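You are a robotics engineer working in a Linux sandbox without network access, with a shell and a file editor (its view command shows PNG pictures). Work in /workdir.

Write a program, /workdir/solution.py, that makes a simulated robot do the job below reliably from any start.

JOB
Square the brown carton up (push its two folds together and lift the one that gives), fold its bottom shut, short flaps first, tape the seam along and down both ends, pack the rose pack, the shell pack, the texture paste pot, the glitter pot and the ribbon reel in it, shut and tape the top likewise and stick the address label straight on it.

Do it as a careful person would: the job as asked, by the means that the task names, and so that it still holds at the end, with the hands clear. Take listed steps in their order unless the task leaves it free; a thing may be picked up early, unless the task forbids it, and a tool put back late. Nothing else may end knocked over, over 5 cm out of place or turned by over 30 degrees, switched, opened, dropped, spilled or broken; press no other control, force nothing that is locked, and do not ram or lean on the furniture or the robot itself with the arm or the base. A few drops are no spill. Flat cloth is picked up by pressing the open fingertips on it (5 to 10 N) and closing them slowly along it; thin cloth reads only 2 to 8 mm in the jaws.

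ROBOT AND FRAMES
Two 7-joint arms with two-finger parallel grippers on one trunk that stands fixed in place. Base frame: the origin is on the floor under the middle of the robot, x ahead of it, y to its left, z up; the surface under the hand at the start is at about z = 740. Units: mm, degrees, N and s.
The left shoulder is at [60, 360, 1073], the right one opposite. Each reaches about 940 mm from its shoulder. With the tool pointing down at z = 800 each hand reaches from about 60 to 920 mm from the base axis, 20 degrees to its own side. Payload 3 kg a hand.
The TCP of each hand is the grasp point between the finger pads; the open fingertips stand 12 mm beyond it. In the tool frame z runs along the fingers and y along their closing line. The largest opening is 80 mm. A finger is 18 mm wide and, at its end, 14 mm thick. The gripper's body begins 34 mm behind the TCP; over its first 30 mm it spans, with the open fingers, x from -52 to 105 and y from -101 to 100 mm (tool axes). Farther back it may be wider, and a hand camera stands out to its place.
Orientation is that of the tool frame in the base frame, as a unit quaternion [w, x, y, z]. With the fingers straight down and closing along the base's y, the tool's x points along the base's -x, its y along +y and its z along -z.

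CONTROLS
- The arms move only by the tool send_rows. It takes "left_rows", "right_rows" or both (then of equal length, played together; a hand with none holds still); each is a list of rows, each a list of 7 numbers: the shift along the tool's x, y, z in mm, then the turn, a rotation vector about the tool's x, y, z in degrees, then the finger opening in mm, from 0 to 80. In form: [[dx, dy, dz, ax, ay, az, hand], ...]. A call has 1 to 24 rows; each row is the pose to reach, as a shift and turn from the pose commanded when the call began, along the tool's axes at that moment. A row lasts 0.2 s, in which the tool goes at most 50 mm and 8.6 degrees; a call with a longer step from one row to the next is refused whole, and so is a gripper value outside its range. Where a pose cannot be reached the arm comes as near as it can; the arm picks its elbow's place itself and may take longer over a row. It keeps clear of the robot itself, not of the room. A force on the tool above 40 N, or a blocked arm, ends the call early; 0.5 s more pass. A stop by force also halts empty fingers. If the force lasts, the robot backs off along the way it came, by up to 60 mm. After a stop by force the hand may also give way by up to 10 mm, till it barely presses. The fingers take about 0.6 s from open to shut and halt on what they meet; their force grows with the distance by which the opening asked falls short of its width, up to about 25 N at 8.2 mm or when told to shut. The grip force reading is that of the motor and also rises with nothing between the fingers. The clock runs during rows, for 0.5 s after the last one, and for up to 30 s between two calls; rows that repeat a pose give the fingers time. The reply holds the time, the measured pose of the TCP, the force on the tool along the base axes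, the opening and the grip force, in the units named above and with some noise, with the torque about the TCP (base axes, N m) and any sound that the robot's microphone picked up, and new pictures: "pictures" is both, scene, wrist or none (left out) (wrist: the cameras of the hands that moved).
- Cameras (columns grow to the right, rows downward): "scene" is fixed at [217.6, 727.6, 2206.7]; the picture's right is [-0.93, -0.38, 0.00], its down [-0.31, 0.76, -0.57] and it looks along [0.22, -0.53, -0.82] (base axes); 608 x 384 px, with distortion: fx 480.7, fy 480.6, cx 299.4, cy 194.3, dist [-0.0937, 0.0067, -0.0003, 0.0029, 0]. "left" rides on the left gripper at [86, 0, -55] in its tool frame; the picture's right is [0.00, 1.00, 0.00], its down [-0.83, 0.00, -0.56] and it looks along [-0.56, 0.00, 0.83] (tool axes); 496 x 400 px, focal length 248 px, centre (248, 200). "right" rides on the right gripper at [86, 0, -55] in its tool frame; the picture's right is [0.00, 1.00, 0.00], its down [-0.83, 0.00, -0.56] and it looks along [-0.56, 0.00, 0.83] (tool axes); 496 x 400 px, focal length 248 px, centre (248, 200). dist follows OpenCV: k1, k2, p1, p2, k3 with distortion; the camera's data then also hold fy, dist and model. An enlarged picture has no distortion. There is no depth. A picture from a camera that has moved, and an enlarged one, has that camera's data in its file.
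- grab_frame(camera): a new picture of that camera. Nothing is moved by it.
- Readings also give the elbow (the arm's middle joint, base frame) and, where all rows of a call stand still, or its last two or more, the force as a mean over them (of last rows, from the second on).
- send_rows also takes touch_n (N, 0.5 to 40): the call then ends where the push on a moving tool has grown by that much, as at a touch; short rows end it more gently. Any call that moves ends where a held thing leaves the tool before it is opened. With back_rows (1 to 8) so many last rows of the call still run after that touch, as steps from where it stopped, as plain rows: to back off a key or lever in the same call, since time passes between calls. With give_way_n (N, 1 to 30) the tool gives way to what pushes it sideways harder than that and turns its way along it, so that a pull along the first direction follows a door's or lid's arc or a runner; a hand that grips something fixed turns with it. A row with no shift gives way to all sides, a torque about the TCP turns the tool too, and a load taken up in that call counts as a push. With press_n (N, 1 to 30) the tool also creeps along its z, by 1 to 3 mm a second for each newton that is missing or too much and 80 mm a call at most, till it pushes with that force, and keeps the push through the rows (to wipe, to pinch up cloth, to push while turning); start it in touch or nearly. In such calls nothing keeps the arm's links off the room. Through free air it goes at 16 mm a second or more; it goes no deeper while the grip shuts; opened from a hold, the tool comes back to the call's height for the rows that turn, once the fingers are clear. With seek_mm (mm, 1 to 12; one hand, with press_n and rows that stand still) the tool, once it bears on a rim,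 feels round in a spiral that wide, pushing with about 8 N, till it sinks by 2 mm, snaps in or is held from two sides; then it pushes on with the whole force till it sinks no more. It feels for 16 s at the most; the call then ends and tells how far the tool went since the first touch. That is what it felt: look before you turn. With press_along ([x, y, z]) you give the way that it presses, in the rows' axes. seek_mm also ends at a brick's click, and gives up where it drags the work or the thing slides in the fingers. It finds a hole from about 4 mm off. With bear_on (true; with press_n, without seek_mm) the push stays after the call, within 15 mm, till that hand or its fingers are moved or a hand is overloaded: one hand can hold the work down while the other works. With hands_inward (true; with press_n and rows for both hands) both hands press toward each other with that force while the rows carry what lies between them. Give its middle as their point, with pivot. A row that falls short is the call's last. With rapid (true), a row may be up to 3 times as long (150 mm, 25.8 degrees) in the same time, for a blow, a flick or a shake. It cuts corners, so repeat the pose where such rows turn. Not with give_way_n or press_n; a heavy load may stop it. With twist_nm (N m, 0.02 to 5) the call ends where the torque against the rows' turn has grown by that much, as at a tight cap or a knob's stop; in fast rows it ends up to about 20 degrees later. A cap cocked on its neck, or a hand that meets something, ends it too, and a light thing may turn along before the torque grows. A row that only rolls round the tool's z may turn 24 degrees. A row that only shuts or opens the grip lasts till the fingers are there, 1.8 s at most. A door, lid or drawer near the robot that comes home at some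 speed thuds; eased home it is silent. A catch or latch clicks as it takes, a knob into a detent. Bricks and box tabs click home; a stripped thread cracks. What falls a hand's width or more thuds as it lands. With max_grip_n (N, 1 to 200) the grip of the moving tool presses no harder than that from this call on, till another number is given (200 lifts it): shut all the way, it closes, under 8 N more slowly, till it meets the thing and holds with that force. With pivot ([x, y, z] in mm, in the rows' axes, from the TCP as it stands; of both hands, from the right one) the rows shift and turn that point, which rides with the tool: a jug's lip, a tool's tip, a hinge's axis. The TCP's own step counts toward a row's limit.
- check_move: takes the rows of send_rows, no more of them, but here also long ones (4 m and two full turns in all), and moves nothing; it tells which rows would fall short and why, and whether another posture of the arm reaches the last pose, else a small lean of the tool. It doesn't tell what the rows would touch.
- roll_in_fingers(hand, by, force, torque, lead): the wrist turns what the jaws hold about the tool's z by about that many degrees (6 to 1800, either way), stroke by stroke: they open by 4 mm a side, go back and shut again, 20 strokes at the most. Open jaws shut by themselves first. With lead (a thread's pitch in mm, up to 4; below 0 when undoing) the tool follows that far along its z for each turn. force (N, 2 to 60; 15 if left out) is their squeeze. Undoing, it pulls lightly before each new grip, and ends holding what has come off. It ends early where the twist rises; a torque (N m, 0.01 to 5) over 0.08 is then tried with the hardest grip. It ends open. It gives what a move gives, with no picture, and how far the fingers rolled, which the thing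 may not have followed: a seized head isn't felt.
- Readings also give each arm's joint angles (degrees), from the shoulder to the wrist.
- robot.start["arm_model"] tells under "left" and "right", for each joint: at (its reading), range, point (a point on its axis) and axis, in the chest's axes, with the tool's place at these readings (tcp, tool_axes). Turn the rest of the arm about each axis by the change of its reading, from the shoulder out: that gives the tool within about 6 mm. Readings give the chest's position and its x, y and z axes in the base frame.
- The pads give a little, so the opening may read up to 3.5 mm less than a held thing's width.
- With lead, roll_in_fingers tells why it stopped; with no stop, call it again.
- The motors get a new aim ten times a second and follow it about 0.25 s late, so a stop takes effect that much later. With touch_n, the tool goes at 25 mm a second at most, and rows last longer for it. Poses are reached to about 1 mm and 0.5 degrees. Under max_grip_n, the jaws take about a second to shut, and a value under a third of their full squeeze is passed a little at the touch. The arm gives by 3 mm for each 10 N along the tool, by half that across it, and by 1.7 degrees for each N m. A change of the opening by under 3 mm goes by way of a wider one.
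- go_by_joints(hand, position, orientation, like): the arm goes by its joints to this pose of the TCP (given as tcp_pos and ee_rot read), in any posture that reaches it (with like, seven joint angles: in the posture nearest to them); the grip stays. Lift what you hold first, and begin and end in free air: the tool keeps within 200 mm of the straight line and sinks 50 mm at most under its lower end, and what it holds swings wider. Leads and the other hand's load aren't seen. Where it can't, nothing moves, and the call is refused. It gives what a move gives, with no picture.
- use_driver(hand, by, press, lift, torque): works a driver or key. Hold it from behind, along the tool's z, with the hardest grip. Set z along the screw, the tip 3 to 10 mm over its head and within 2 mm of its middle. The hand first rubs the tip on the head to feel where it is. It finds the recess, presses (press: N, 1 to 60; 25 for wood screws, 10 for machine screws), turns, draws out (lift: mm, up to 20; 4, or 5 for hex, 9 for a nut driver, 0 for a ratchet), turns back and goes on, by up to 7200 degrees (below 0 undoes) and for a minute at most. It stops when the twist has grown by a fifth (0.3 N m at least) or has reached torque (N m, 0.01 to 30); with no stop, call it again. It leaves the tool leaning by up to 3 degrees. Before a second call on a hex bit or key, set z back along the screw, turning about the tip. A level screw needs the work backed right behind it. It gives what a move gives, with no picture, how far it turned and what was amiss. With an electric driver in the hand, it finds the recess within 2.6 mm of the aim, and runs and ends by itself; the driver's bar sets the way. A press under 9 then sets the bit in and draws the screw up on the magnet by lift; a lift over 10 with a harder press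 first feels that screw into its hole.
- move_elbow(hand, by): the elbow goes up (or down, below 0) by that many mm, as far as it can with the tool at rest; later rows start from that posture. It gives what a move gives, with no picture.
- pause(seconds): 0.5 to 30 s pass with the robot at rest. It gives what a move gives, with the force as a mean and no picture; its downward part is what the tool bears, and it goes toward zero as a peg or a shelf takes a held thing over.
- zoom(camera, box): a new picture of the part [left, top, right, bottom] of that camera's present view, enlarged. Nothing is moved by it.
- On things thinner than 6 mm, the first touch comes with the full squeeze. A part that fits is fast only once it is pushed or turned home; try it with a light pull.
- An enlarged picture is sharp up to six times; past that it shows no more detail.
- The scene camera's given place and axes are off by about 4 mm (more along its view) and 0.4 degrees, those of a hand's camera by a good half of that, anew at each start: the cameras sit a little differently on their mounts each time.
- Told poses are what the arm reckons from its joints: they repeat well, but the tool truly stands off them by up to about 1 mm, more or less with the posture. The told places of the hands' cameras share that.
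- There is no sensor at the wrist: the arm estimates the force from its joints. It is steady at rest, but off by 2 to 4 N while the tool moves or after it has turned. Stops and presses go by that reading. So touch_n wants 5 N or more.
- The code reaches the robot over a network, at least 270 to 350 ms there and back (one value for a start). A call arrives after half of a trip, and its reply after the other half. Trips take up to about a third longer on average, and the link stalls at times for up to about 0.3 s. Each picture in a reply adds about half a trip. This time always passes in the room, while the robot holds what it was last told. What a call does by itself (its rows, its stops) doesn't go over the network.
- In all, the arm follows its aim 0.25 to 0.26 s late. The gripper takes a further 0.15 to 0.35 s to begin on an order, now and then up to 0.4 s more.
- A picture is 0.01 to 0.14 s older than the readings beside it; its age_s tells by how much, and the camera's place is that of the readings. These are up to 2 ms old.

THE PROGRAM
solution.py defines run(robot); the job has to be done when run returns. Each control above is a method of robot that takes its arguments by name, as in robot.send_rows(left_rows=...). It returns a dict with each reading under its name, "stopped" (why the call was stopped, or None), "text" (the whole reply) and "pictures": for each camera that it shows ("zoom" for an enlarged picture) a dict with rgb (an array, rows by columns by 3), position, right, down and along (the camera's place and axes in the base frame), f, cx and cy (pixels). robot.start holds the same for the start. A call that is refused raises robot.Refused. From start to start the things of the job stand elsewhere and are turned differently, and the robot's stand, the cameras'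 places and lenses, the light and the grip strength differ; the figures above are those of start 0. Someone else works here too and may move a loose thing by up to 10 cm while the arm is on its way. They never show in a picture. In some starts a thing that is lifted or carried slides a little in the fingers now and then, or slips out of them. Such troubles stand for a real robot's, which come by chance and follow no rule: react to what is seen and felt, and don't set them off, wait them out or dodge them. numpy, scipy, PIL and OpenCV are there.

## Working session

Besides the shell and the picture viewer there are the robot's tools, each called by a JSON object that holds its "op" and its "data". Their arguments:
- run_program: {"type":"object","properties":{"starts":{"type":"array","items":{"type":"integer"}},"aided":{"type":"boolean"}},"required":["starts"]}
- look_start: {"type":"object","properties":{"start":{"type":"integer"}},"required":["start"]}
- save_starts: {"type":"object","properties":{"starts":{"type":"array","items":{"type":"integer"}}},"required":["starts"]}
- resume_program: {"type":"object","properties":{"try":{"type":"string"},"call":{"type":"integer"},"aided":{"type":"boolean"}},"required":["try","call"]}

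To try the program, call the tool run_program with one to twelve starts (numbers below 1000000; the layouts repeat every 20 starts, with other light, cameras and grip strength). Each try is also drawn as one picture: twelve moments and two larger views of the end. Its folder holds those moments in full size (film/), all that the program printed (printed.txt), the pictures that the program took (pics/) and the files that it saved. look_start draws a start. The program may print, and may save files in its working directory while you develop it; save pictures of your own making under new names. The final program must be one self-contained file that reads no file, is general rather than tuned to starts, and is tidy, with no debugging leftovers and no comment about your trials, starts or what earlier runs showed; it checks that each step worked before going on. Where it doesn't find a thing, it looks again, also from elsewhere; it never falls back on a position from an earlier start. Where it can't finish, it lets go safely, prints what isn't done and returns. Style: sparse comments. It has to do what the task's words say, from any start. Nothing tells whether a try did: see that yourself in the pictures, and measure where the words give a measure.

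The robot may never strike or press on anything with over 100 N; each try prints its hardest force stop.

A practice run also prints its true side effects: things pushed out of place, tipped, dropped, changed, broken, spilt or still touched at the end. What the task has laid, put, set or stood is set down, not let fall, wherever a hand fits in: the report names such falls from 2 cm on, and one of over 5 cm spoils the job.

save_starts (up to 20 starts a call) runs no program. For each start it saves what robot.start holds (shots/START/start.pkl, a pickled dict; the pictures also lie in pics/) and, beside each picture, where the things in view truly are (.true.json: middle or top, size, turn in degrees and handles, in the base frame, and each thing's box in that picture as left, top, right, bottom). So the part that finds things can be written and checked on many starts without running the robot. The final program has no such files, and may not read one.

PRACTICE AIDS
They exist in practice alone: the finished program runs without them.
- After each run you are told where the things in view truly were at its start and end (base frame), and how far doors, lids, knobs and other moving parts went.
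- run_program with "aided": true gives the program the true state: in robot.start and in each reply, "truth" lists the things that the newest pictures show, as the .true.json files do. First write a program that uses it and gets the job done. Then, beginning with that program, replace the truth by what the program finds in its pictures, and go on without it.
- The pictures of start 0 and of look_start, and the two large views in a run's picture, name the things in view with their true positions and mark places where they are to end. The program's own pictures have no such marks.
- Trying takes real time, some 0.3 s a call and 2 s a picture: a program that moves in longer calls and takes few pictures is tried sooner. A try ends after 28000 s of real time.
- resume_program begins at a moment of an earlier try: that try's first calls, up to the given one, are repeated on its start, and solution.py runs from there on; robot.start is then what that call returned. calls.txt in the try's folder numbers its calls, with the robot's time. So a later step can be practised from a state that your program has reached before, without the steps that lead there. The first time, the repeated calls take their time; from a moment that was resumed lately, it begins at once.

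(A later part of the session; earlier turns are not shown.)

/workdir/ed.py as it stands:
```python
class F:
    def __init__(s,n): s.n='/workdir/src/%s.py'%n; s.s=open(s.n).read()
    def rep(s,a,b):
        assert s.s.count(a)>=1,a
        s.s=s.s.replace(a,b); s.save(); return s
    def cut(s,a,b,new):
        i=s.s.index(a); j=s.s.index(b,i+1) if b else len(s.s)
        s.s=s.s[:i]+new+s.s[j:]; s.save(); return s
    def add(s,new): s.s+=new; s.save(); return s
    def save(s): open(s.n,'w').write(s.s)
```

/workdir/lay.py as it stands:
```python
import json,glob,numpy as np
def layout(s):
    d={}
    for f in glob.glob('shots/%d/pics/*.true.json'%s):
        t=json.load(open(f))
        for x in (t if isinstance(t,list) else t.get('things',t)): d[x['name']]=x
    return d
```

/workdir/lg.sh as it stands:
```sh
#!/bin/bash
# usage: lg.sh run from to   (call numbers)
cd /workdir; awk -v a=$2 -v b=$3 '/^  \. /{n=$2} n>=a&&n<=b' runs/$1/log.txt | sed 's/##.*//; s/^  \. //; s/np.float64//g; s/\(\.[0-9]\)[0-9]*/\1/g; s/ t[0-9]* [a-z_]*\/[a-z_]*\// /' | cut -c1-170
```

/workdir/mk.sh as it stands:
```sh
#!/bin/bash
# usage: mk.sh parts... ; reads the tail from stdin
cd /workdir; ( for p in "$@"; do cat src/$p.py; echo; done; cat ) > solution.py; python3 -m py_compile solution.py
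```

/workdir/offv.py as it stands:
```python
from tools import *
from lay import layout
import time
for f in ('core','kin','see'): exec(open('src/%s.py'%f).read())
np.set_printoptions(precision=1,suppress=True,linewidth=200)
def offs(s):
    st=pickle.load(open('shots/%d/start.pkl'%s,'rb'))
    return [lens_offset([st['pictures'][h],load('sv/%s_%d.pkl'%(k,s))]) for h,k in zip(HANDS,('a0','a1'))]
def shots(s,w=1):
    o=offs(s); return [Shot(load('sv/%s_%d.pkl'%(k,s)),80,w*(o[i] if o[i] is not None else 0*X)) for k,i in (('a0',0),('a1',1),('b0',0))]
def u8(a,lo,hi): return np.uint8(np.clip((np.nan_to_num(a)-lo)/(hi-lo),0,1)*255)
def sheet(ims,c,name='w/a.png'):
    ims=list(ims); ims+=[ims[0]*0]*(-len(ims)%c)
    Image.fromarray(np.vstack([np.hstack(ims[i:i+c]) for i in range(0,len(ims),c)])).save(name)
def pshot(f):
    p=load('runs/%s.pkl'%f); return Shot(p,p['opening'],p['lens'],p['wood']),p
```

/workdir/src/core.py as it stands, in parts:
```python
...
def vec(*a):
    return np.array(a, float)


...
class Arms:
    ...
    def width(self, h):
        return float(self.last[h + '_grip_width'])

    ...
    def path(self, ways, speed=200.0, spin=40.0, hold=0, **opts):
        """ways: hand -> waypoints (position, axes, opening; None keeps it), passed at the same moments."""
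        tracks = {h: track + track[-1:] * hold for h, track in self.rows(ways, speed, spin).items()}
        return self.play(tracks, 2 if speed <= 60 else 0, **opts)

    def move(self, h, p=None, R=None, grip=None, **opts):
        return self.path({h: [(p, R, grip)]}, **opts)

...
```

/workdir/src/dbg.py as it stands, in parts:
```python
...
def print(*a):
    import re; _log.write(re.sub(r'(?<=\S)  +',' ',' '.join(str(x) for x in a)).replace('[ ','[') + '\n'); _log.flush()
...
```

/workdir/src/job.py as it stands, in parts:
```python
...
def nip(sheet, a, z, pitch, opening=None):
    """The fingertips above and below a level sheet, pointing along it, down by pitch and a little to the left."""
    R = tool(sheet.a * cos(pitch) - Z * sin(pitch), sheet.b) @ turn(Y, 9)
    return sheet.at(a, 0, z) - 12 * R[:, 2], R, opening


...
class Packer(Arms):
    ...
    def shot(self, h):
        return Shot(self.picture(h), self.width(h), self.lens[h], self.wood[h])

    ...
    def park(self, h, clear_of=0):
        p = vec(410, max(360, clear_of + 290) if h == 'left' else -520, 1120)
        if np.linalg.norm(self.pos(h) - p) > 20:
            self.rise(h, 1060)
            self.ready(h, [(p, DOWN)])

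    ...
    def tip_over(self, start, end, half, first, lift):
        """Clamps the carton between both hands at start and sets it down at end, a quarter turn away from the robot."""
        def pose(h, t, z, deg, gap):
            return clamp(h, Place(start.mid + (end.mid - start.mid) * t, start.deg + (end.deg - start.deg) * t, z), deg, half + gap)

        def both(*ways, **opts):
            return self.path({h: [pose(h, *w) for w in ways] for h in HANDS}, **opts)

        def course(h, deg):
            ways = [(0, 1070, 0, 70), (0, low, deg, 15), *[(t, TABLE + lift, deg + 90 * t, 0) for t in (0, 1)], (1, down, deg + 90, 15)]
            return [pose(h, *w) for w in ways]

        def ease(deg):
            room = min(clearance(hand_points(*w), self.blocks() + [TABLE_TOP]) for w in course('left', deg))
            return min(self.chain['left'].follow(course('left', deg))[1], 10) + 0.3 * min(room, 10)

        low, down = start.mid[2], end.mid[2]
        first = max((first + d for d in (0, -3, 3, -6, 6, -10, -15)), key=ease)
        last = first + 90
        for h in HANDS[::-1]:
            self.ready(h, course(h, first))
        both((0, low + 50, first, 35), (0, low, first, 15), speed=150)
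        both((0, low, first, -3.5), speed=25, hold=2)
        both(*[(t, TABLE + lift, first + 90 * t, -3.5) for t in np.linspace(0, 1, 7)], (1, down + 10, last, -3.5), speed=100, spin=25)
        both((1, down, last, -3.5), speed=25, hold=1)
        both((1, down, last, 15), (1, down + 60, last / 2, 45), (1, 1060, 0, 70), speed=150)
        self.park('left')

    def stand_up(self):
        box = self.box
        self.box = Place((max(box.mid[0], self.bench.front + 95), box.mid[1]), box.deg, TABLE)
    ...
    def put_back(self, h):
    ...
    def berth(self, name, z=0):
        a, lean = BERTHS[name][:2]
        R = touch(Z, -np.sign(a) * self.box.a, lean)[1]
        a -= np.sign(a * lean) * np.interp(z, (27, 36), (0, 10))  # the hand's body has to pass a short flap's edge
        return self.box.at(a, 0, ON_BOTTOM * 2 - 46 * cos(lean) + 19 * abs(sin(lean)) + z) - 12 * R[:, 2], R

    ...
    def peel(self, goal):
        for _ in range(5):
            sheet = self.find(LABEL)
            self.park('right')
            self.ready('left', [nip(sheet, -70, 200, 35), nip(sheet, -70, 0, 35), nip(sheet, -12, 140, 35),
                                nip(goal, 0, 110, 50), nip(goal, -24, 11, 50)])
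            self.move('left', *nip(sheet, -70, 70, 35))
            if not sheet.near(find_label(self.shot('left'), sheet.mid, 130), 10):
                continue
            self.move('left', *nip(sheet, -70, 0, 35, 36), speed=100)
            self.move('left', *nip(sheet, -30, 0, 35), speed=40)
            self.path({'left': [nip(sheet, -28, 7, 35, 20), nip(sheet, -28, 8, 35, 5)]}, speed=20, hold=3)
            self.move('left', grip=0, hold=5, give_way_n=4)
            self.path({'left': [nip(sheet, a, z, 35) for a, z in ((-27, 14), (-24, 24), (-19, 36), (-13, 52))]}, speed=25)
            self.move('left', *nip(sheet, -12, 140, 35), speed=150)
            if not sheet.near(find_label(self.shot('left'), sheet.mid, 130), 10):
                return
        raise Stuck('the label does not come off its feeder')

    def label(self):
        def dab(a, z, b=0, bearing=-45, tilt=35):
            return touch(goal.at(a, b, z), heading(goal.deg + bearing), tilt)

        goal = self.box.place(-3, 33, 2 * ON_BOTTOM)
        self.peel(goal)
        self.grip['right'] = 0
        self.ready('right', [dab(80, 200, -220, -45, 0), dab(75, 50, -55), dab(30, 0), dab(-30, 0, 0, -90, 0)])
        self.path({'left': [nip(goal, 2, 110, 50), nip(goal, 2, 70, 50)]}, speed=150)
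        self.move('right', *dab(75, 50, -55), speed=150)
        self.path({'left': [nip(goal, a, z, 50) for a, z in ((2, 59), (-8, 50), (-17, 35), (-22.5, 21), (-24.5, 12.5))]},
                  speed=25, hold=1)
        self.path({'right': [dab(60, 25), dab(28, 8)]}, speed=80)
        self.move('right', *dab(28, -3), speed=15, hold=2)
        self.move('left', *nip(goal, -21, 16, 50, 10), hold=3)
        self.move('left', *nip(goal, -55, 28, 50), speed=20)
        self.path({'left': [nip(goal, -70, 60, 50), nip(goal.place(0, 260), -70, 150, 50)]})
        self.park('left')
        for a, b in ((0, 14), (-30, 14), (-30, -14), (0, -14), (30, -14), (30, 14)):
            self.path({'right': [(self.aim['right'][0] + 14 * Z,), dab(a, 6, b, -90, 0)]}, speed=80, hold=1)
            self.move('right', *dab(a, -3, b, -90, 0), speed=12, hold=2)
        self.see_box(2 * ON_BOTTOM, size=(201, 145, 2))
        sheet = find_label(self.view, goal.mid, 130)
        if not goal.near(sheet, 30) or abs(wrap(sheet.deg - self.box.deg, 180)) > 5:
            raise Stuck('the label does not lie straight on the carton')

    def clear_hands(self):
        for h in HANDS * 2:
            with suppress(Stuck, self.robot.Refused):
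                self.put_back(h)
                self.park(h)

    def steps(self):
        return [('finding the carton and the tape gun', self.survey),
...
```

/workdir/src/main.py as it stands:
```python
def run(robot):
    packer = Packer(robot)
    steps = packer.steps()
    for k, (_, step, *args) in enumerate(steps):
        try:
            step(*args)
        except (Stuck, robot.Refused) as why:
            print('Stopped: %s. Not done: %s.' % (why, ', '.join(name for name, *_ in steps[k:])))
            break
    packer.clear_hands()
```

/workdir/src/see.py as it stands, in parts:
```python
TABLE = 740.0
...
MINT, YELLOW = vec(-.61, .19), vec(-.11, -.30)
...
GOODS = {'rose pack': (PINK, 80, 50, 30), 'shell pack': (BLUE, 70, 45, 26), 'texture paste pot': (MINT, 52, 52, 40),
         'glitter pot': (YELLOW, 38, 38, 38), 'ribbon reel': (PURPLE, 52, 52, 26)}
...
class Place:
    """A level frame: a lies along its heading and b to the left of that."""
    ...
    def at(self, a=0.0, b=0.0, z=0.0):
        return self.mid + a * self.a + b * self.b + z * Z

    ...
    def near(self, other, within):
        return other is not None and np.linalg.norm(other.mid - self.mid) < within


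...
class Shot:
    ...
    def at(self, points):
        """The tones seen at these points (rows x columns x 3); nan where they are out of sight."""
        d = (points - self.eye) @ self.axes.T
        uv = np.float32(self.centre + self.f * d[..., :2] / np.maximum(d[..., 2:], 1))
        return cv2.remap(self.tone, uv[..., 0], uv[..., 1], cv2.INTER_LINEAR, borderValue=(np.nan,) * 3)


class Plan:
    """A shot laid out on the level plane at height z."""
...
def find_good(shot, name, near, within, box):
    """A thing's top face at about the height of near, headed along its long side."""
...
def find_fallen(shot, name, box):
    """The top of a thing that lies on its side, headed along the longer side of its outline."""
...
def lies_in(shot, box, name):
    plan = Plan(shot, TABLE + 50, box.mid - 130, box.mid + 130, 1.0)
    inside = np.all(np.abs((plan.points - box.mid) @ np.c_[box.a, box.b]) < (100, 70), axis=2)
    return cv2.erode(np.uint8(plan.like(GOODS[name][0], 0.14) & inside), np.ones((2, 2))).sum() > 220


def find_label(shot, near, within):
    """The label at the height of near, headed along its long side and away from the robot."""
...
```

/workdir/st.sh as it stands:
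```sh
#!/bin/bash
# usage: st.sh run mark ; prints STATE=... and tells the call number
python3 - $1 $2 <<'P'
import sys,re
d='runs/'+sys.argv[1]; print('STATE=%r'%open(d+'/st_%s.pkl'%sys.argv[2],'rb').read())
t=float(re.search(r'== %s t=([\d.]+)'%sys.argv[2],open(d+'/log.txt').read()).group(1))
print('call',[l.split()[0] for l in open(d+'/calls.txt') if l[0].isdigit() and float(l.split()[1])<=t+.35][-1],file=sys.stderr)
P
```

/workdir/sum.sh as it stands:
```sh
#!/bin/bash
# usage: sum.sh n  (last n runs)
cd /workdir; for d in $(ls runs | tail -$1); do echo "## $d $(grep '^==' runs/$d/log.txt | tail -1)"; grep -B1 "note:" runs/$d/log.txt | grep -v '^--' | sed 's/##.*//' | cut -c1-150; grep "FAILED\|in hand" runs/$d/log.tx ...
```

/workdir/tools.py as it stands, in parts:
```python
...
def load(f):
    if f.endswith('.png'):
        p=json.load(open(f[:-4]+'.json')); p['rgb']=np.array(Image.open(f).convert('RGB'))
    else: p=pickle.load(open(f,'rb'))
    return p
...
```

```bash
cd /workdir && python3 - <<'E'
from ed import F
J=F('job')
J.rep('''                self.put_back(h)
                self.park(h)''','''                self.put_back(h)
                if not self.grip[h]:
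                    self.move(h, grip=min(self.width(h) + 20, 80), hold=2)
                self.park(h)''')
J.rep('''        both(*[(t, TABLE + lift, first + 90 * t, -3.5) for t in np.linspace(0, 1, 7)], (1, down + 10, last, -3.5), speed=100, spin=25)
''','''        try:
            both(*[(t, TABLE + lift, first + 90 * t, -3.5) for t in np.linspace(0, 1, 7)], (1, down + 10, last, -3.5),
                 speed=100, spin=25)
        except Stuck:
            both((0, TABLE + lift, first, -3.5), (0, low, first, -3.5), (0, low, first, 35), speed=60, spin=25)
            raise
''')
J.rep('''            if not sheet.near(find_label(self.shot('left'), sheet.mid, 130), 10):
                return
''','''            if not sheet.near(find_label(self.shot('left'), sheet.mid, 130), 10):
                self.taken_at['left'] = nip(sheet, -30, 10, 35)[:2]
                return
''')
J.rep('''        self.move('right', *dab(75, 50, -55), speed=150)
''','''        self.move('right', *dab(75, 50, -55), speed=150)
        del self.taken_at['left']
''')
F('main').rep("except (Stuck, robot.Refused) as why:","except Exception as why:")
E
sed -n '1,153p;214,334p' src/see.py
```

```text
TABLE = 740.0
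LENS = vec(86, 0, -55)
PAD = vec(45, 38.6, 94.3)

# Colours as (red - green, blue - green) in log units, relative to the table's wood.
WHITE, PINK, BLUE, PURPLE = vec(-.20, .28), vec(.02, .24), vec(-.50, .44), vec(-.16, .52)
MINT, YELLOW = vec(-.61, .19), vec(-.11, -.30)

# Telling colour, length, width and height.
GOODS = {'rose pack': (PINK, 80, 50, 30), 'shell pack': (BLUE, 70, 45, 26), 'texture paste pot': (MINT, 52, 52, 40),
         'glitter pot': (YELLOW, 38, 38, 38), 'ribbon reel': (PURPLE, 52, 52, 26)}


def heading(deg):
    return turn(Z, deg) @ X


def azimuth(v):
    return float(np.degrees(np.arctan2(v[1], v[0])))


def wrap(deg, period=360):
    return (deg + period / 2) % period - period / 2


def disc(r):
    return cv2.getStructuringElement(cv2.MORPH_ELLIPSE, (2 * int(r) + 1,) * 2)


class Place:
    """A level frame: a lies along its heading and b to the left of that."""

    skew, fit, fallen = 0.0, 0.0, False

    def __init__(self, mid, deg, z):
        self.mid, self.deg = vec(mid[0], mid[1], z), deg
        self.a, self.b = heading(deg), heading(deg + 90)

    def at(self, a=0.0, b=0.0, z=0.0):
        return self.mid + a * self.a + b * self.b + z * Z

    def place(self, a=0.0, b=0.0, z=0.0, deg=0.0):
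        return Place(self.at(a, b), self.deg + deg, self.mid[2] + z)

    def near(self, other, within):
        return other is not None and np.linalg.norm(other.mid - self.mid) < within


def lens_offset(pics):
    """How far a hand camera sits off its told place, in its own axes, from where it sees the open finger pads."""
    grey = np.max([np.asarray(p['rgb'], np.float32).max(axis=2) for p in pics], axis=0)
    f, cx, cy = (pics[0][k] for k in ('f', 'cx', 'cy'))
    rays = []
    for s in (-1, 1):
        u, v = int(cx + s * f * PAD[0] / PAD[2]) - 45, int(cy + f * PAD[1] / PAD[2]) - 55
        part = cv2.GaussianBlur(grey[v:v + 110, u:u + 90], (0, 0), 0.8)
        dark = np.median(part[45:65, 37:53])
        mask = cv2.morphologyEx(np.uint8(part < dark + 0.45 * (np.median(part) - dark)), cv2.MORPH_OPEN, disc(2))
        rims = cv2.findContours(mask, cv2.RETR_EXTERNAL, cv2.CHAIN_APPROX_NONE)[0]
        m = cv2.moments(max(rims, key=cv2.contourArea)) if rims else {'m00': 0}
        if not 1500 < m['m00'] * (248 / f) ** 2 < 2900:
            return None
        rays.append(vec((u + 0.5 + m['m10'] / m['m00'] - cx) / f, (v + 0.5 + m['m01'] / m['m00'] - cy) / f, 1))
    if abs(rays[0][1] - rays[1][1]) > 0.015:
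        return None
    return PAD * vec(0, 1, 1) - (rays[0] + rays[1]) * PAD[0] / (rays[1][0] - rays[0][0])


class Shot:
    """A hand camera's picture as brightness and two colour differences, all relative to the wood."""

    def __init__(self, pic, opening, offset, wood=None):
        self.axes = np.array([pic['right'], pic['down'], pic['along']], float)
        self.eye = np.array(pic['position'], float) + offset @ self.axes
        self.f, self.centre = pic['f'], vec(pic['cx'], pic['cy']) - 0.5
        r, g, b = np.log(np.asarray(pic['rgb'], np.float32) + 8).transpose(2, 0, 1)
        tone = np.dstack([g, r - g, b - g])
        hidden = np.zeros(g.shape, np.uint8)
        for s in (-1, 1):
            u = 1.08 * opening - 3
            finger = [(u, 272), (1.2 * u + 52, 272), (1.5 * u + 125, 345), (1.8 * u + 150, 400), (u + 20, 400), (u, 350)]
            cv2.fillPoly(hidden, [np.int32([(self.centre[0] + s * x, y) for x, y in finger])], 1)
        soft = cv2.blur(tone, (5, 5))[hidden == 0]
        brown = soft[(soft[:, 1] - soft[:, 2] > 0.3) & (np.abs(soft[:, 1] + soft[:, 2] + 0.1) < 0.2)]
        base = np.median(brown if len(brown) > 500 else soft, axis=0)
        self.wood = base[1:] if wood is None else wood
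        self.tone = tone - np.float32([base[0], *self.wood])
        self.tone[hidden > 0] = np.nan

    def at(self, points):
        """The tones seen at these points (rows x columns x 3); nan where they are out of sight."""
        d = (points - self.eye) @ self.axes.T
        uv = np.float32(self.centre + self.f * d[..., :2] / np.maximum(d[..., 2:], 1))
        return cv2.remap(self.tone, uv[..., 0], uv[..., 1], cv2.INTER_LINEAR, borderValue=(np.nan,) * 3)


class Plan:
    """A shot laid out on the level plane at height z."""

    def __init__(self, shot, z, low=(200, -950), high=(1100, 600), step=2.0):
        self.low, self.step, self.z = np.array(low[:2], float), step, z
        x, y = np.meshgrid(np.arange(low[0], high[0], step), np.arange(low[1], high[1], step))
        self.points = np.dstack([x, y, np.full_like(x, z)])
        tone = shot.at(self.points)
        self.seen = np.isfinite(tone[..., 0])
        self.tone = np.nan_to_num(tone)
        self.light, self.red, self.blue = self.tone.transpose(2, 0, 1)

    def like(self, colour, within):
        return np.hypot(self.red - colour[0], self.blue - colour[1]) < within

    def on_wood(self, mask, part):
        """Whether a patch is wholly in sight, with wood round that part of it."""
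        near, around = (cv2.dilate(mask, disc(r / self.step)) > mask for r in (4, 20))
        return self.seen[near].all() and (self.like((-.03, 0), 0.16) & self.seen)[around].mean() > part

    def patches(self, mask, close=0, clean=0, least=100):
        """(middle, long side, short side, heading of the long side, mask) of each patch."""
        mask = cv2.morphologyEx(np.uint8(mask), cv2.MORPH_CLOSE, disc(close / self.step))
        cv2.drawContours(mask, cv2.findContours(mask, cv2.RETR_EXTERNAL, cv2.CHAIN_APPROX_SIMPLE)[0], -1, 1, -1)
        mask = cv2.morphologyEx(mask, cv2.MORPH_OPEN, disc(clean / self.step))
        for rim in cv2.findContours(mask, cv2.RETR_EXTERNAL, cv2.CHAIN_APPROX_SIMPLE)[0]:
            if cv2.contourArea(rim) * self.step ** 2 >= least:
                mid, (w, h), deg = cv2.minAreaRect(rim)
                yield (vec(*(self.low + self.step * np.array(mid)), self.z), self.step * max(w, h), self.step * min(w, h),
                       deg + 90 * (h > w), cv2.drawContours(np.zeros_like(mask), [rim], 0, 1, -1))


def cardness(tone):
    """About 1 on brown card, which is a shade greener than the wood, and about 0 on all else."""
    green, warm = -tone[..., 1] - tone[..., 2], tone[..., 1] - tone[..., 2]
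    return np.clip(green / 0.05, -0.4, 1.6) * np.clip((warm + 0.2) / 0.1, 0, 1)


def spot_card(shot, z, size, near, within, headings):
    """The rough middle and heading of a level rectangle of card, and how well it stands out."""
    step = 4.0
    r = int(np.hypot(*size) / 2 / step) + 6
    plan = Plan(shot, z, near - within - r * step, near + within + r * step, step / 2)
    card = cv2.resize(cardness(cv2.blur(plan.tone, (3, 3))), None, fx=0.5, fy=0.5, interpolation=cv2.INTER_AREA)
    x, y = np.meshgrid(*[np.arange(-r, r + 1) * step] * 2)
    best = (-1,)
    for deg in headings:
        c, s, _ = heading(deg)
        out = np.maximum(np.abs(x * c + y * s) - size[0] / 2, np.abs(y * c - x * s) - size[1] / 2)
        inner, outer = (out < 0) & (out > -18), (out > 0) & (out < 18)
        fit = cv2.matchTemplate(card, np.float32(inner / inner.sum() - outer / outer.sum()), cv2.TM_CCORR)
        _, score, _, at = cv2.minMaxLoc(fit)
        if score > best[0]:
            best = score, vec(*(plan.low + step * (np.array(at) + r + 0.25)), z), deg
    return best

def find_sleeve(shot, near):
    """By how many degrees the lying carton has opened, and where it would lie if it were flat."""
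    found = []
    for deg in (3, 13, 23, 33, 45, 60, 90):
        top, shrunk = 7 + 140 * sin(deg), 140 - 140 * cos(deg)
        box = find_box(shot, near.place(-shrunk / 2), 130, (342 - shrunk, 243, 4), top, (top if deg == 90 else 7, top))
        if box:
            found.append((box.fit, deg, box.place(shrunk / 2)))
    return max(found)[1:] if found else (0, find_flat(shot, near.mid, 130))


def find_gun(shot):
    """The middle of the tape roll and the heading from the handle to the head."""
    def teal(z):
        plan = Plan(shot, z, step=1.5)
        return list(plan.patches((plan.red < -0.6) & (plan.blue > 0.05), close=3, clean=4, least=1200))

    for hub, long, short, *_ in teal(TABLE + 55):
        if 62 < short and long < 84:
            for mid, long, short, deg, _ in teal(TABLE + 38):
                deg += 180 * ((hub - mid) @ heading(deg) < 0)
                if long > 85 and short < 50 and np.linalg.norm((hub - 122 * heading(deg) - 27 * heading(deg + 90) - mid)[:2]) < 30:
                    return Place(hub, wrap(deg), TABLE)
    return None


def gun_in_hand(shot, p, R):
    """The gun's droop about the closing line and its place along the fingers, from the handle's apparent width."""
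    rows = np.arange(10, 260, 2)
    tone = shot.tone[rows]
    widths = ((tone[..., 1] < -0.45) & (tone[..., 2] > 0)).sum(axis=1)
    if widths.min() < 40 or tone[:, int(shot.centre[0]), 0].min() < -1.8:
        return None
    sound = np.abs(np.polyval(siegelslopes(widths, rows), rows) - widths) < 2.5
    widths = np.polyval(np.polyfit(rows[sound], widths[sound], 1), rows)
    rays = shot.axes[2] + np.outer((rows - shot.centre[1]) / shot.f, shot.axes[1])
    x, _, z = ((shot.eye + rays * (22 * shot.f / widths)[:, None] - p) @ R).T
    slope, height = np.polyfit(x, z, 1)
    return -np.degrees(np.arctan(slope)) - 1, height + 9.5


def is_taped(shot, top, end):
    """Whether tape lies on that half of the seam and runs at least 35 mm down that end."""
    def stripe(points):
        tone = shot.at(np.array(points)[:, None] + np.arange(-60, 61, 2)[:, None] * top.b)
        return np.nanmedian(tone[:, 23:38], axis=1) - np.nanmedian(tone[:, np.r_[:11, -11:0]], axis=1)

    seam = stripe([top.at(end * a) for a in range(0, 90, 3)])
    tail = stripe([top.at(end * (HALF_LONG + CARD / 2), 0, -z) for z in range(14, 36, 3)])
    return np.mean(np.linalg.norm(seam, axis=1) > 0.1) > 0.8 and np.all(tail[:, 1] - tail[:, 2] > 0.2)


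def find_front(shot):
    """The x of the table's front edge."""
    plan = Plan(shot, TABLE, (220, -700), (640, 100))
    rise = np.abs(plan.light[:, 3:] - plan.light[:, :-3]) * (plan.seen[:, 3:] & plan.seen[:, :-3])
    return 223.0 + 2 * np.argmax(np.median(rise, axis=0))


def in_sight(shot, point, box):
    """Whether the line of sight to a point passes the carton and its spread flaps."""
    line = point + (shot.eye - point) * np.linspace(0, 0.7, 40)[:, None]
    a, b, z = np.abs((line - box.mid) @ np.c_[box.a, box.b, Z]).T
    return not np.any((a < 105) & (z < 170) & (b < np.interp(z, (100, 148, 152), (75, 128, 75))))


def find_good(shot, name, near, within, box):
    """A thing's top face at about the height of near, headed along its long side."""
    colour, length, width, _ = GOODS[name]
    plan = Plan(shot, near[2], near - within, near + within, 1.0 if within > 150 else 0.5)
    pot = name.endswith('pot')
    tinted = plan.like(colour, 0.2 if pot else 0.14)
    face = tinted if pot else tinted | plan.like(WHITE, 0.11) | plan.like((WHITE + colour) / 2, 0.11)
    found = []
    for *_, mask in plan.patches(face & plan.seen & (plan.light > -1.2), close=3, clean=6, least=500):
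        bright = plan.light > np.percentile(plan.light[mask > 0], 85) - (0.22 if pot else 0.45)
        for mid, long, short, deg, top in plan.patches((mask > 0) & bright, close=4, clean=7, least=500):
            misfit = abs(long - length) + abs(short - width)
            if misfit < 20 and tinted[top > 0].mean() > 0.05 and plan.on_wood(top, 0.3) and in_sight(shot, mid, box):
                unround = np.mean(np.linalg.norm(plan.points[top > 0] - mid, axis=1) > plan.step * np.sqrt(top.sum() / np.pi))
                if length > width or within < 150 or unround < 0.06:
                    found.append((misfit, Place(mid, deg, near[2])))
    return min(found, key=lambda f: f[0])[1] if found else None


def find_fallen(shot, name, box):
    """The top of a thing that lies on its side, headed along the longer side of its outline."""
    colour, length, width, height = GOODS[name]
    plan = Plan(shot, TABLE + 3 + width / 2, shot.eye - 260, shot.eye + 260, 1.0)
    white = plan.like(WHITE, 0.14) & (plan.light > -0.8)
    tinted = plan.like(colour, 0.2) & (plan.light > -1.1) & ~white & ~plan.like((0, 0), 0.16)
    if name.endswith('pot'):
        for *_, sheet in plan.patches(white, close=2, clean=20):
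            white &= cv2.dilate(sheet, disc(4)) == 0
    body = cv2.medianBlur(np.uint8(tinted | white if name.endswith('pot') else tinted), 3)
    for mid, long, short, deg, mask in plan.patches(body, close=4, clean=8, least=500):
        if (abs(long - length) + abs(short - height) < 20 and tinted[mask > 0].mean() > 0.2
                and plan.on_wood(mask, 0.5) and in_sight(shot, mid, box)):
            top = Place(mid, deg, TABLE + 3 + width)
            top.fallen = True
            return top
    return None


def lies_in(shot, box, name):
    plan = Plan(shot, TABLE + 50, box.mid - 130, box.mid + 130, 1.0)
    inside = np.all(np.abs((plan.points - box.mid) @ np.c_[box.a, box.b]) < (100, 70), axis=2)
    return cv2.erode(np.uint8(plan.like(GOODS[name][0], 0.14) & inside), np.ones((2, 2))).sum() > 220


def find_label(shot, near, within):
    """The label at the height of near, headed along its long side and away from the robot."""
    plan = Plan(shot, near[2], near - within, near + within, 1.0 if within > 150 else 0.5)
    for *_, mask in plan.patches(plan.like(WHITE, 0.13) & (plan.light > -1.2), close=3, clean=12, least=4000):
        bright = plan.light > np.percentile(plan.light[mask > 0], 95) - 0.4
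        for mid, long, short, deg, _ in plan.patches((mask > 0) & bright, close=3, clean=12, least=4000):
            if abs(long - 92) < 8 and abs(short - 62) < 8:
                return Place(mid, wrap(deg, 180), near[2])
    return None
```

```bash
cd /workdir && python3 - <<'E'
from ed import F
J=F('job')
J.cut("        self.path({h: [self.berth(name, z) for z in (36, 27, -8)]}","        self.move(h, *self.berth(name, 190), max_grip_n",'''        width = self.width(h)
        down = [self.berth(name, z) for z in (36, 27, -8, -8)]
        if self.path({h: down + [(None, None, width + 9)]}, hold=3, touch_n=13 if name.endswith('pot') else 26):
            self.move(h, hold=3)
        del self.taken_at[h]
''')
E
(./st.sh 083_start223 spread; echo "def run(robot):
 A=Spy(robot); A.restore(STATE); steps(A,'rose','reel')") | ./mk.sh core kin see job dbg spy
```

```text
call 168
```

{"op": "resume_program", "data": {"try": "083_start223", "call": 168, "aided": true}}

```text
start 223: the program ran to its end; ended at 733 s after 131 calls; force stops 0; side effects: shell pack was let fall 2 cm into its place; picture: runs/085_start223/film.png
truly, at the start (base frame, mm): brown carton middle [622.0, -298.0, 742.0], turned -95.0 degrees; rose pack middle [668.0, -13.0, 761.0], turned 109.0 degrees; brown carton inside top [577.0, -294.0, 813.0], turned -95.0 degrees; shell pack middle [629.0, 100.0, 759.0], turned 109.0 degrees; texture paste pot middle [590.0, -62.0, 766.0], turned 109.0 degrees; glitter pot middle [564.0, 14.0, 765.0], turned 109.0 degrees; ribbon reel middle [537.0, 90.0, 759.0], turned 109.0 degrees; address label middle [778.0, 10.0, 815.0], turned -103.0 degrees; brown carton left bottom flap middle [542.0, -261.0, 748.0], turned to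 0.0 degrees (shut 90.0, open 0.0); brown carton front bottom flap middle [536.0, -290.0, 742.0], turned to 0.0 degrees (shut 90.0, open 0.0); order board middle [606.0, 29.0, 743.0], turned 109.0 degrees; brown carton left wall middle [624.0, -268.0, 748.0], turned to 2.0 degrees (shut 90.0, open 0.0); brown carton back bottom flap middle [524.0, -430.0, 751.0], turned to 0.0 degrees (shut 90.0, open 0.0); brown carton back wall middle [610.0, -437.0, 751.0], turned to 178.0 degrees (shut 90.0, open 0.0); brown carton left top flap middle [707.0, -275.0, 748.0], turned to 0.0 degrees (shut 90.0, open 0.0); brown carton front top flap middle [708.0, -305.0, 742.0], turned to 0.0 degrees (shut 90.0, open 0.0)
truly, at the end (base frame, mm): brown carton middle [574.0, -383.0, 792.0], turned -168.0 degrees; rose pack middle [513.0, -327.0, 762.0], turned -168.0 degrees; shell pack middle [598.0, -304.0, 760.0], turned -168.0 degrees; texture paste pot middle [610.0, -302.0, 793.0], turned -149.0 degrees; ribbon reel middle [537.0, 90.0, 759.0], turned 109.0 degrees; address label middle [778.0, 10.0, 815.0], turned -103.0 degrees; brown carton right top flap middle [457.0, -334.0, 875.0], turned to 0.0 degrees (shut 90.0, open 0.0); brown carton front top flap middle [580.0, -410.0, 866.0], turned to -49.9 degrees (shut 90.0, open 0.0); brown carton right wall middle [457.0, -334.0, 792.0], turned to 87.5 degrees (shut 90.0, open 0.0); brown carton back top flap middle [534.0, -217.0, 866.0], turned to -49.4 degrees (shut 90.0, open 0.0); brown carton left top flap middle [657.0, -293.0, 875.0], turned to 0.0 degrees (shut 90.0, open 0.0); brown carton right bottom flap middle [492.0, -325.0, 745.0], turned to 89.7 degrees (shut 90.0, open 0.0); brown carton front bottom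 flap middle [567.0, -348.0, 742.0], turned to 90.1 degrees (shut 90.0, open 0.0); brown carton back wall middle [540.0, -244.0, 792.0], turned to 92.5 degrees (shut 90.0, open 0.0)
truly, parts that move: brown carton left bottom flap turns from 90 (shut) to 0 (open) degrees: 0 at the start, 0 to 113.5 on the way, 89.7 at the end; brown carton front bottom flap turns from 90 (shut) to 0 (open) degrees: 0 at the start, -0.9 to 90.3 on the way, 90.1 at the end; brown carton left wall turns from 90 (shut) to 0 (open) degrees: 2 at the start, 2 to 135 on the way, 87.5 at the end; brown carton back bottom flap turns from 90 (shut) to 0 (open) degrees: 0 at the start, -1.7 to 90.3 on the way, 90 at the end; brown carton back wall turns from 90 (shut) to 0 (open) degrees: 178 at the start, 45 to 178 on the way, 92.5 at the end; brown carton left top flap turns from 90 (shut) to 0 (open) degrees: 0 at the start, 0 to 0 on the way, 0 at the end; brown carton front top flap turns from 90 (shut) to 0 (open) degrees: 0 at the start, -97.7 to 2.8 on the way, -49.9 at the end; brown carton back top flap turns from 90 (shut) to 0 (open) degrees: 0 at the start, -97.1 to 2.8 on the way, -49.4 at the end
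```

```bash
cd /workdir && cat > stows.sh <<'E'
#!/bin/bash
cd /workdir; for r in "$@"; do echo $r; grep "stow:\|moved" runs/$r/log.txt | grep -v "gun\|label" | sed 's/##.*//' | awk '/moved/{print} /stow/{z=$0; sub(/.*\| [lr] \[ */,"",z); split(z,a," "); if (a[3]+0<857) print}' | cut -c1-110; done
E
chmod +x stows.sh; ./sum.sh 1; ./stows.sh $(ls runs | tail -1)
```

```text
## 085_start223 == paste t=616.7
  . 54 t573 take/park/rise:696 | l [626 -60 1053] F[-1 0 0] w79.9 
   note: left hand out of reach, approached as far as the arm can: row 2 (row 2: the arm is stretched; short by 8.0 mm and 0.0 degrees)
FAILED glitter Stuck('the glitter pot is out of reach') pack:1259/take:1219/plan_pick:1198
085_start223
  . 21 t499 pack/stow:1246 | r [506 -325 813] F[-1 -3 21] w57.8 
    moved rose pack [668. -13. 761.] -> [516. -327. 762.] -166.0 0 [747.0, 777.0]
  . 45 t556 pack/stow:1246 | r [606 -302 814] F[-1 -2 18] w53.5 
    moved shell pack [629. 100. 759.] -> [598. -304. 760.] -168.0 0 [747.0, 773.0]
  . 68 t606 pack/stow:1246 | r [608 -303 823] F[-2 0 4] w51.2 
  . 69 t609 pack/stow:1247 | r [608 -303 825] F[-2 -1 2] w60.1 
    moved texture paste pot [590. -62. 766.] -> [611. -302. 793.] -149.0 0 [773.0, 813.0]
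  . 93 t661 pack/stow:1246 | r [506 -326 823] F[0 0 5] w36.6 
  . 94 t664 pack/stow:1247 | r [506 -326 825] F[2 0 1] w45.5 
    moved glitter pot [564. 14. 765.] -> [506. -326. 796.] -119.0 0 [777.0, 815.0]
```

```bash
cd /workdir && ./lg.sh 085_start223 95 131 | grep -v "rise\|true" | cut -c1-80 | tr '\n' ';' | cut -c1-1500; python3 - <<'E'
exec(open('offv.py').read()); exec(open('src/job.py').read())
import glob
fs=sorted(glob.glob('runs/085_start223/p*.pkl')); ims=[]
for f in fs:
    sh,p=pshot(f[5:-4]); box=Place(p['near']['mid'],p['near']['deg'],TABLE)
    if p['step']!='glitter': continue
    if 'see_spread' in p['by']: print(f,lies_in(sh,box,'glitter pot')); ims.append(p['rgb'])
    if 'hunt' in p['by']:
        a=find_good(sh,'glitter pot',vec(*sh.eye[:2],TABLE+44),420,box); b=find_fallen(sh,'glitter pot',box); print(f,a and a.mid,b and b.mid)
        if b: ims.append(p['rgb'])
sheet(ims[:2],2)
E
```

```text
95 t666 pack/stow:1249 | r [514 -322 1001] F[1 0 -3] w45.5 ;97 jump:162 JUMP | r [612 -314 1043] F[1 3 -1] w45.5 ;98 peer:715 | r [612 -314 1043] F[1 3 -1] w79.9 ;  p13 right pack/see_spread/see_box/see_box;    moved glitter pot [564. 14. 765.] -> [506. -326. 796.] -119.0 0 [777.0, 815.;101 ready:179 | r [409 -519 1120] F[1 1 -1] w79.9 ;102 ready:179 | l [600 14 998] F[-2 0 1] w79.9 ;  p14 left pack/hunt;105 ready:179 | l [690 100 1097] F[-1 2 1] w79.9 ;  p15 left pack/hunt;107 jump:162 JUMP | l [581 100 1085] F[-2 1 1] w79.9 ;  p16 left pack/hunt;109 ready:179 | l [691 331 1096] F[-2 1 1] w79.9 ;  p17 left pack/hunt;111 ready:179 | l [710 571 996] F[-2 2 1] w79.9 ;  p18 left pack/take/find/hunt;114 jump:162 JUMP | l [690 99 1096] F[-3 0 -1] w79.9 ;  p19 left pack/take/find/hunt;116 jump:162 JUMP | l [581 99 1085] F[-2 0 1] w79.9 ;  p20 left pack/take/find/hunt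;118 ready:179 | l [689 331 1096] F[-1 1 1] w79.9 ;  p21 left pack/take/find/hunt;120 ready:179 | l [711 570 996] F[-2 1 1] w79.9 ;  p22 left pack/take/find/hunt;123 jump:162 JUMP | l [689 99 1097] F[-1 0 1] w79.9 ;  p23 left pack/take/find/hunt;125 jump:162 JUMP | l [581 100 1085] F[-1 0 2] w79.9 ;  p24 left pack/take/find/hunt;127 ready:179 | l [690 330 1095] F[-2 2 2] w79.9 ;  p25 left pack/take/find/hunt;FAILED glitter Stuck('the glitter pot is out of reach') pack:1259/take:1219/plan;
runs/085_start223/p11.pkl [564.5  15.  784. ] [565.  15. 781.]
runs/085_start223/p13.pkl False
runs/085_start223/p14.pkl None None
runs/085_start223/p15.pkl None None
runs/085_start223/p16.pkl None None
runs/085_start223/p17.pkl None [673.8 571.3 781. ]
runs/085_start223/p18.pkl None None
runs/085_start223/p19.pkl None None
runs/085_start223/p20.pkl None None
runs/085_start223/p21.pkl None [674.1 570.4 781. ]
runs/085_start223/p22.pkl None None
runs/085_start223/p23.pkl None None
runs/085_start223/p24.pkl None None
runs/085_start223/p25.pkl None [674.3 570.9 781. ]
```

View /workdir/w/a.png

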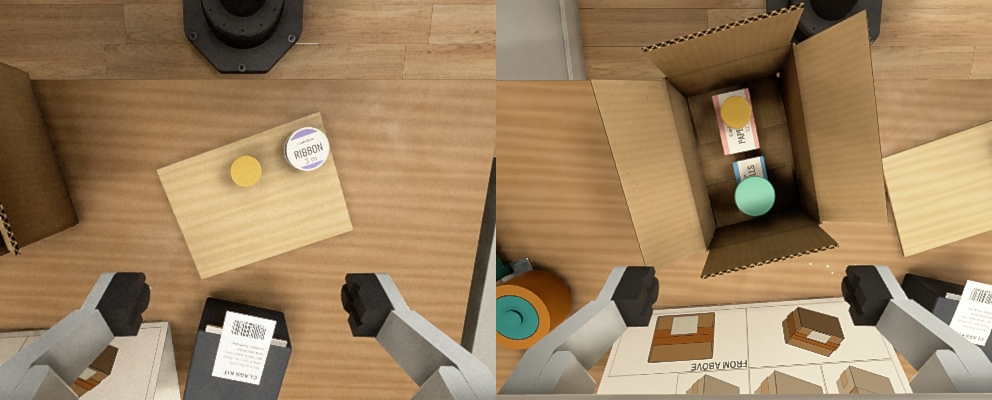

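```bash
cd /workdir && cat > w/evl.py <<'E'
exec(open('offv.py').read()); exec(open('src/job.py').read())
import glob,collections
np.set_printoptions(precision=2)
CASES=[]
for f in sorted(glob.glob('runs/0[6-9]*/p*.pkl')):
    p=load(f)
    if 'see_spread' not in p.get('by',[]) or not p.get('truth') or 'wood' not in p: continue
    sh,p=pshot(f[5:-4]); box=Place(p['near']['mid'],p['near']['deg'],TABLE)
    inn={x['name']:x for x in p['truth'] if x['name'] in GOODS and np.all(np.abs((np.array(x['centre'])-box.mid)@np.c_[box.a,box.b])<(100,70))}
    plan=Plan(sh,TABLE+50,box.mid-130,box.mid+130,1.0)
    col={n:np.nanmedian(sh.at(vec(*x['centre'][:2],x['foot_top_z'][1])+np.dstack([*np.mgrid[-8:9,-8:9],np.zeros((17,17))])).reshape(-1,3),axis=0) for n,x in inn.items() if n.endswith('pot')}
    CASES.append((f[5:-4],plan,box,inn,col))
pickle.dump([(f,pl.tone.astype('float16'),np.all(np.abs((pl.points-b.mid)@np.c_[b.a,b.b])<(100,70),axis=2),list(i),c) for f,pl,b,i,c in CASES],open('w/lies.pkl','wb'))
print(len(CASES))
E
python3 - < w/evl.py; python3 - <<'E'
exec(open('offv.py').read())
np.set_printoptions(precision=2)
C=load('w/lies.pkl')
for n in ('glitter pot','texture paste pot'):
    v=np.array([c[4][n] for c in C if n in c[4]]); print(n,len(v)); print(np.percentile(v,[0,2,10,50,90,98,100],axis=0).T)
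print([c[4] for c in C if c[0]=='085_start223/p13'])
for n in GOODS:
    r={True:[],False:[]}
    for f,t,ins,inn,_ in C:
        t=np.float32(t); m=(np.hypot(*(t[...,1:]-GOODS[n][0]).transpose(2,0,1))<.14)&ins
        r[n in inn].append(cv2.erode(np.uint8(m),np.ones((2,2))).sum())
    print(n,'in',np.percentile(r[True],[0,1,5,25,50]),'out',np.percentile(r[False],[50,95,99,100]))
E
```

```text
274
glitter pot 105
[[ 0.03  0.03  0.07  0.22  0.45  0.52  0.56]
 [-0.15 -0.1  -0.04 -0.01  0.    0.01  0.01]
 [-0.54 -0.54 -0.51 -0.45 -0.22 -0.    0.2 ]]
texture paste pot 152
[[-0.21 -0.06  0.42  0.55  0.61  0.64  0.66]
 [-0.76 -0.74 -0.61 -0.56 -0.52 -0.5  -0.5 ]
 [ 0.1   0.12  0.18  0.2   0.22  0.23  0.24]]
[{'texture paste pot': array([ 0.47, -0.56,  0.2 ], dtype=float32), 'glitter pot': array([ 0.09, -0.  , -0.47], dtype=float32)}]
rose pack in [ 492.   619.8  796.5 1071.5 1252. ] out [189.   548.5  604.62 621.  ]
shell pack in [  6.     7.9   59.25 117.75 174.5 ] out [0. 0. 0. 0.]
texture paste pot in [ 484.    618.01 1019.05 2351.75 2405.5 ] out [  0.     0.   777.27 811.  ]
glitter pot in [ 23.    26.04  39.2   77.   129.  ] out [  0.    12.    83.56 237.  ]
ribbon reel in [224.  230.9 243.6 262.5 288. ] out [   0.     39.4   172.11 1035.  ]
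```

```bash
cd /workdir && for d in runs/079* runs/08*; do echo -n "${d:5} $(grep -c '^  p.* pack/hunt' $d/log.txt); "; done; python3 - <<'E'
exec(open('offv.py').read())
np.set_printoptions(precision=2)
C=load('w/lies.pkl'); print(GOODS)
for f,t,ins,inn,col in C:
    if len(inn)==5 and f>'079' and 0: print(f,col['glitter pot'])
sh,p=pshot('083_start223/p33'); box=Place(p['near']['mid'],p['near']['deg'],TABLE); print(p['by'],p['wood'],[lies_in(sh,box,n) for n in GOODS])
for f,t,ins,inn,col in C:
    if f.startswith(('083_start223','085')):
        t=np.float32(t); sh,p=pshot(f); box=Place(p['near']['mid'],p['near']['deg'],TABLE)
        print(f,len(inn),[int(cv2.erode(np.uint8((np.hypot(*(t[...,1:]-GOODS[n][0]).transpose(2,0,1))<.14)&ins),np.ones((2,2))).sum()) for n in GOODS],[int(lies_in(sh,box,n)) for n in GOODS])
E
```

```text
079_start211 0; 079_start214 0; 079_start215 0; 079_start216 0; 079_start217 0; 079_start218 9; 080_start219 0; 080_start222 9; 080_start224 0; 080_start235 0; 080_start237 9; 081_start219 0; 081_start220 9; 081_start230 9; 081_start235 0; 082_start221 9; 082_start223 9; 082_start226 0; 082_start234 9; 082_start239 9; 082_start255 9; 083_start223 9; 083_start226 9; 083_start233 9; 083_start238 9; 084_start223 0; 085_start223 4; {'rose pack': (array([0.02, 0.24]), 80, 50, 30), 'shell pack': (array([-0.5 ,  0.44]), 70, 45, 26), 'texture paste pot': (array([-0.61,  0.19]), 52, 52, 40), 'glitter pot': (array([-0.11, -0.3 ]), 38, 38, 38), 'ribbon reel': (array([-0.16,  0.52]), 52, 52, 26)}
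['pack', 'take', 'feel'] [ 0.25 -0.38] [np.False_, np.False_, np.False_, np.False_, np.False_]
083_start223/p21 0 [233, 0, 0, 0, 0] [1, 0, 0, 0, 0]
083_start223/p25 1 [1228, 0, 0, 0, 0] [1, 0, 0, 0, 0]
083_start223/p28 2 [1571, 648, 0, 0, 0] [1, 1, 0, 0, 0]
083_start223/p31 3 [1779, 193, 2364, 2, 2] [1, 0, 1, 0, 0]
083_start223/p34 4 [1464, 199, 2352, 91, 0] [1, 0, 1, 0, 0]
083_start223/p46 5 [1436, 133, 2363, 86, 339] [1, 0, 1, 0, 1]
083_start223/p47 5 [1270, 135, 2381, 90, 340] [1, 0, 1, 0, 1]
085_start223/p04 1 [1135, 0, 0, 0, 0] [1, 0, 0, 0, 0]
085_start223/p07 2 [1357, 652, 0, 0, 0] [1, 1, 0, 0, 0]
085_start223/p10 3 [1776, 243, 2352, 2, 0] [1, 1, 1, 0, 0]
085_start223/p13 4 [1388, 239, 2351, 80, 0] [1, 1, 1, 0, 0]
```

```bash
cd /workdir && python3 - <<'E'
exec(open('offv.py').read())
import glob
np.set_printoptions(precision=2)
V={'left':[],'right':[]}
for f in sorted(glob.glob('runs/0[7-9]*/p*.pkl')):
    p=load(f)
    if not p.get('truth') or p.get('wood') is None or not({'hunt','feel'}&set(p['by'])): continue
    x=[x for x in p['truth'] if x['name']=='glitter pot' and x['tilt']<5 and x['centre'][2]<770]
    if not x: continue
    x=x[0]; sh,p=pshot(f[5:-4])
    if np.linalg.norm(sh.eye[:2]-x['centre'][:2])>200: continue
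    c=np.nanmedian(sh.at(vec(*x['centre'][:2],x['foot_top_z'][1])+np.dstack([*np.mgrid[-8:9,-8:9],np.zeros((17,17))])).reshape(-1,3),axis=0)
    if np.isfinite(c).all(): V[p['hand']].append(c)
for h,v in V.items(): print(h,len(v)); print(np.percentile(v,[0,2,10,50,90,98,100],axis=0).T); print('dist',np.percentile(np.linalg.norm(np.array(v)[:,1:]-YELLOW,axis=1),[50,90,98,100]))
C=load('w/lies.pkl')
for k,n in enumerate(GOODS):
  for col,tol,li in [(GOODS[n][0],t,l) for t,l in((.14,-9),(.14,-.9),(.18,-.9))]+[(vec(-.05,-.4),t,-.9) for t in (.14,.18)]*(n=='glitter pot'):
    r={True:[],False:[]}
    for f,t,ins,inn,_ in C:
        if set(inn)-set(list(GOODS)[:k+1]) or f.startswith(('069','070','071','072','073')): continue
        t=np.float32(t); m=(np.hypot(*(t[...,1:]-col).transpose(2,0,1))<tol)&ins&(t[...,0]>li)
        r[n in inn].append(cv2.erode(np.uint8(m),np.ones((2,2))).sum())
    print(n,col,tol,li,'in',np.percentile(r[True],[0,5,25,50]).round(),'out',np.percentile(r[False],[50,95,99,100]).round())
E
```

```text
left 170
[[-0.06  0.03  0.17  0.31  0.43  0.47  0.51]
 [-0.17 -0.13 -0.09 -0.06 -0.04 -0.02 -0.01]
 [-0.58 -0.51 -0.44 -0.3  -0.13 -0.05 -0.01]]
dist [0.1  0.19 0.27 0.3 ]
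right 56
[[-0.1  -0.08  0.04  0.23  0.42  0.53  0.54]
 [-0.13 -0.13 -0.1  -0.05 -0.03 -0.02 -0.02]
 [-0.52 -0.51 -0.44 -0.31 -0.13 -0.1  -0.08]]
dist [0.11 0.19 0.23 0.23]
rose pack [0.02 0.24] 0.14 -9 in [ 906.  990. 1099. 1189.] out [182. 392. 493. 526.]
rose pack [0.02 0.24] 0.14 -0.9 in [814. 851. 911. 960.] out [  0.   3. 332. 526.]
rose pack [0.02 0.24] 0.18 -0.9 in [ 942. 1000. 1099. 1152.] out [  0.   7. 379. 597.]
shell pack [-0.5   0.44] 0.14 -9 in [168. 185. 635. 658.] out [0. 0. 0. 0.]
shell pack [-0.5   0.44] 0.14 -0.9 in [ 84. 126. 602. 614.] out [0. 0. 0. 0.]
shell pack [-0.5   0.44] 0.18 -0.9 in [115. 137. 673. 694.] out [0. 0. 0. 0.]
texture paste pot [-0.61  0.19] 0.14 -9 in [ 541.  841. 2354. 2419.] out [  0.   0. 777. 811.]
texture paste pot [-0.61  0.19] 0.14 -0.9 in [ 540.  839. 2352. 2416.] out [  0.   0. 776. 808.]
texture paste pot [-0.61  0.19] 0.18 -0.9 in [ 921. 1198. 2418. 2528.] out [  0.   0. 802. 836.]
glitter pot [-0.11 -0.3 ] 0.14 -9 in [ 26.  47.  79. 140.] out [  0.  12.  84. 237.]
glitter pot [-0.11 -0.3 ] 0.14 -0.9 in [ 26.  47.  76. 138.] out [  0.   1.  74. 237.]
glitter pot [-0.11 -0.3 ] 0.18 -0.9 in [ 89. 161. 302. 689.] out [  2.  84. 228. 246.]
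glitter pot [-0.05 -0.4 ] 0.14 -0.9 in [   5.   56.  630. 1031.] out [  0.   0.  64. 225.]
glitter pot [-0.05 -0.4 ] 0.18 -0.9 in [  54.  419. 1005. 1093.] out [  0.  11.  99. 253.]
ribbon reel [-0.16  0.52] 0.14 -9 in [224. 243. 264. 290.] out [   0.   40.  173. 1035.]
ribbon reel [-0.16  0.52] 0.14 -0.9 in [223. 243. 264. 288.] out [   0.    0.  171. 1035.]
ribbon reel [-0.16  0.52] 0.18 -0.9 in [267. 316. 343. 378.] out [   0.    5.  472. 1582.]<stdin>:12: RuntimeWarning: All-NaN slice encountered
```

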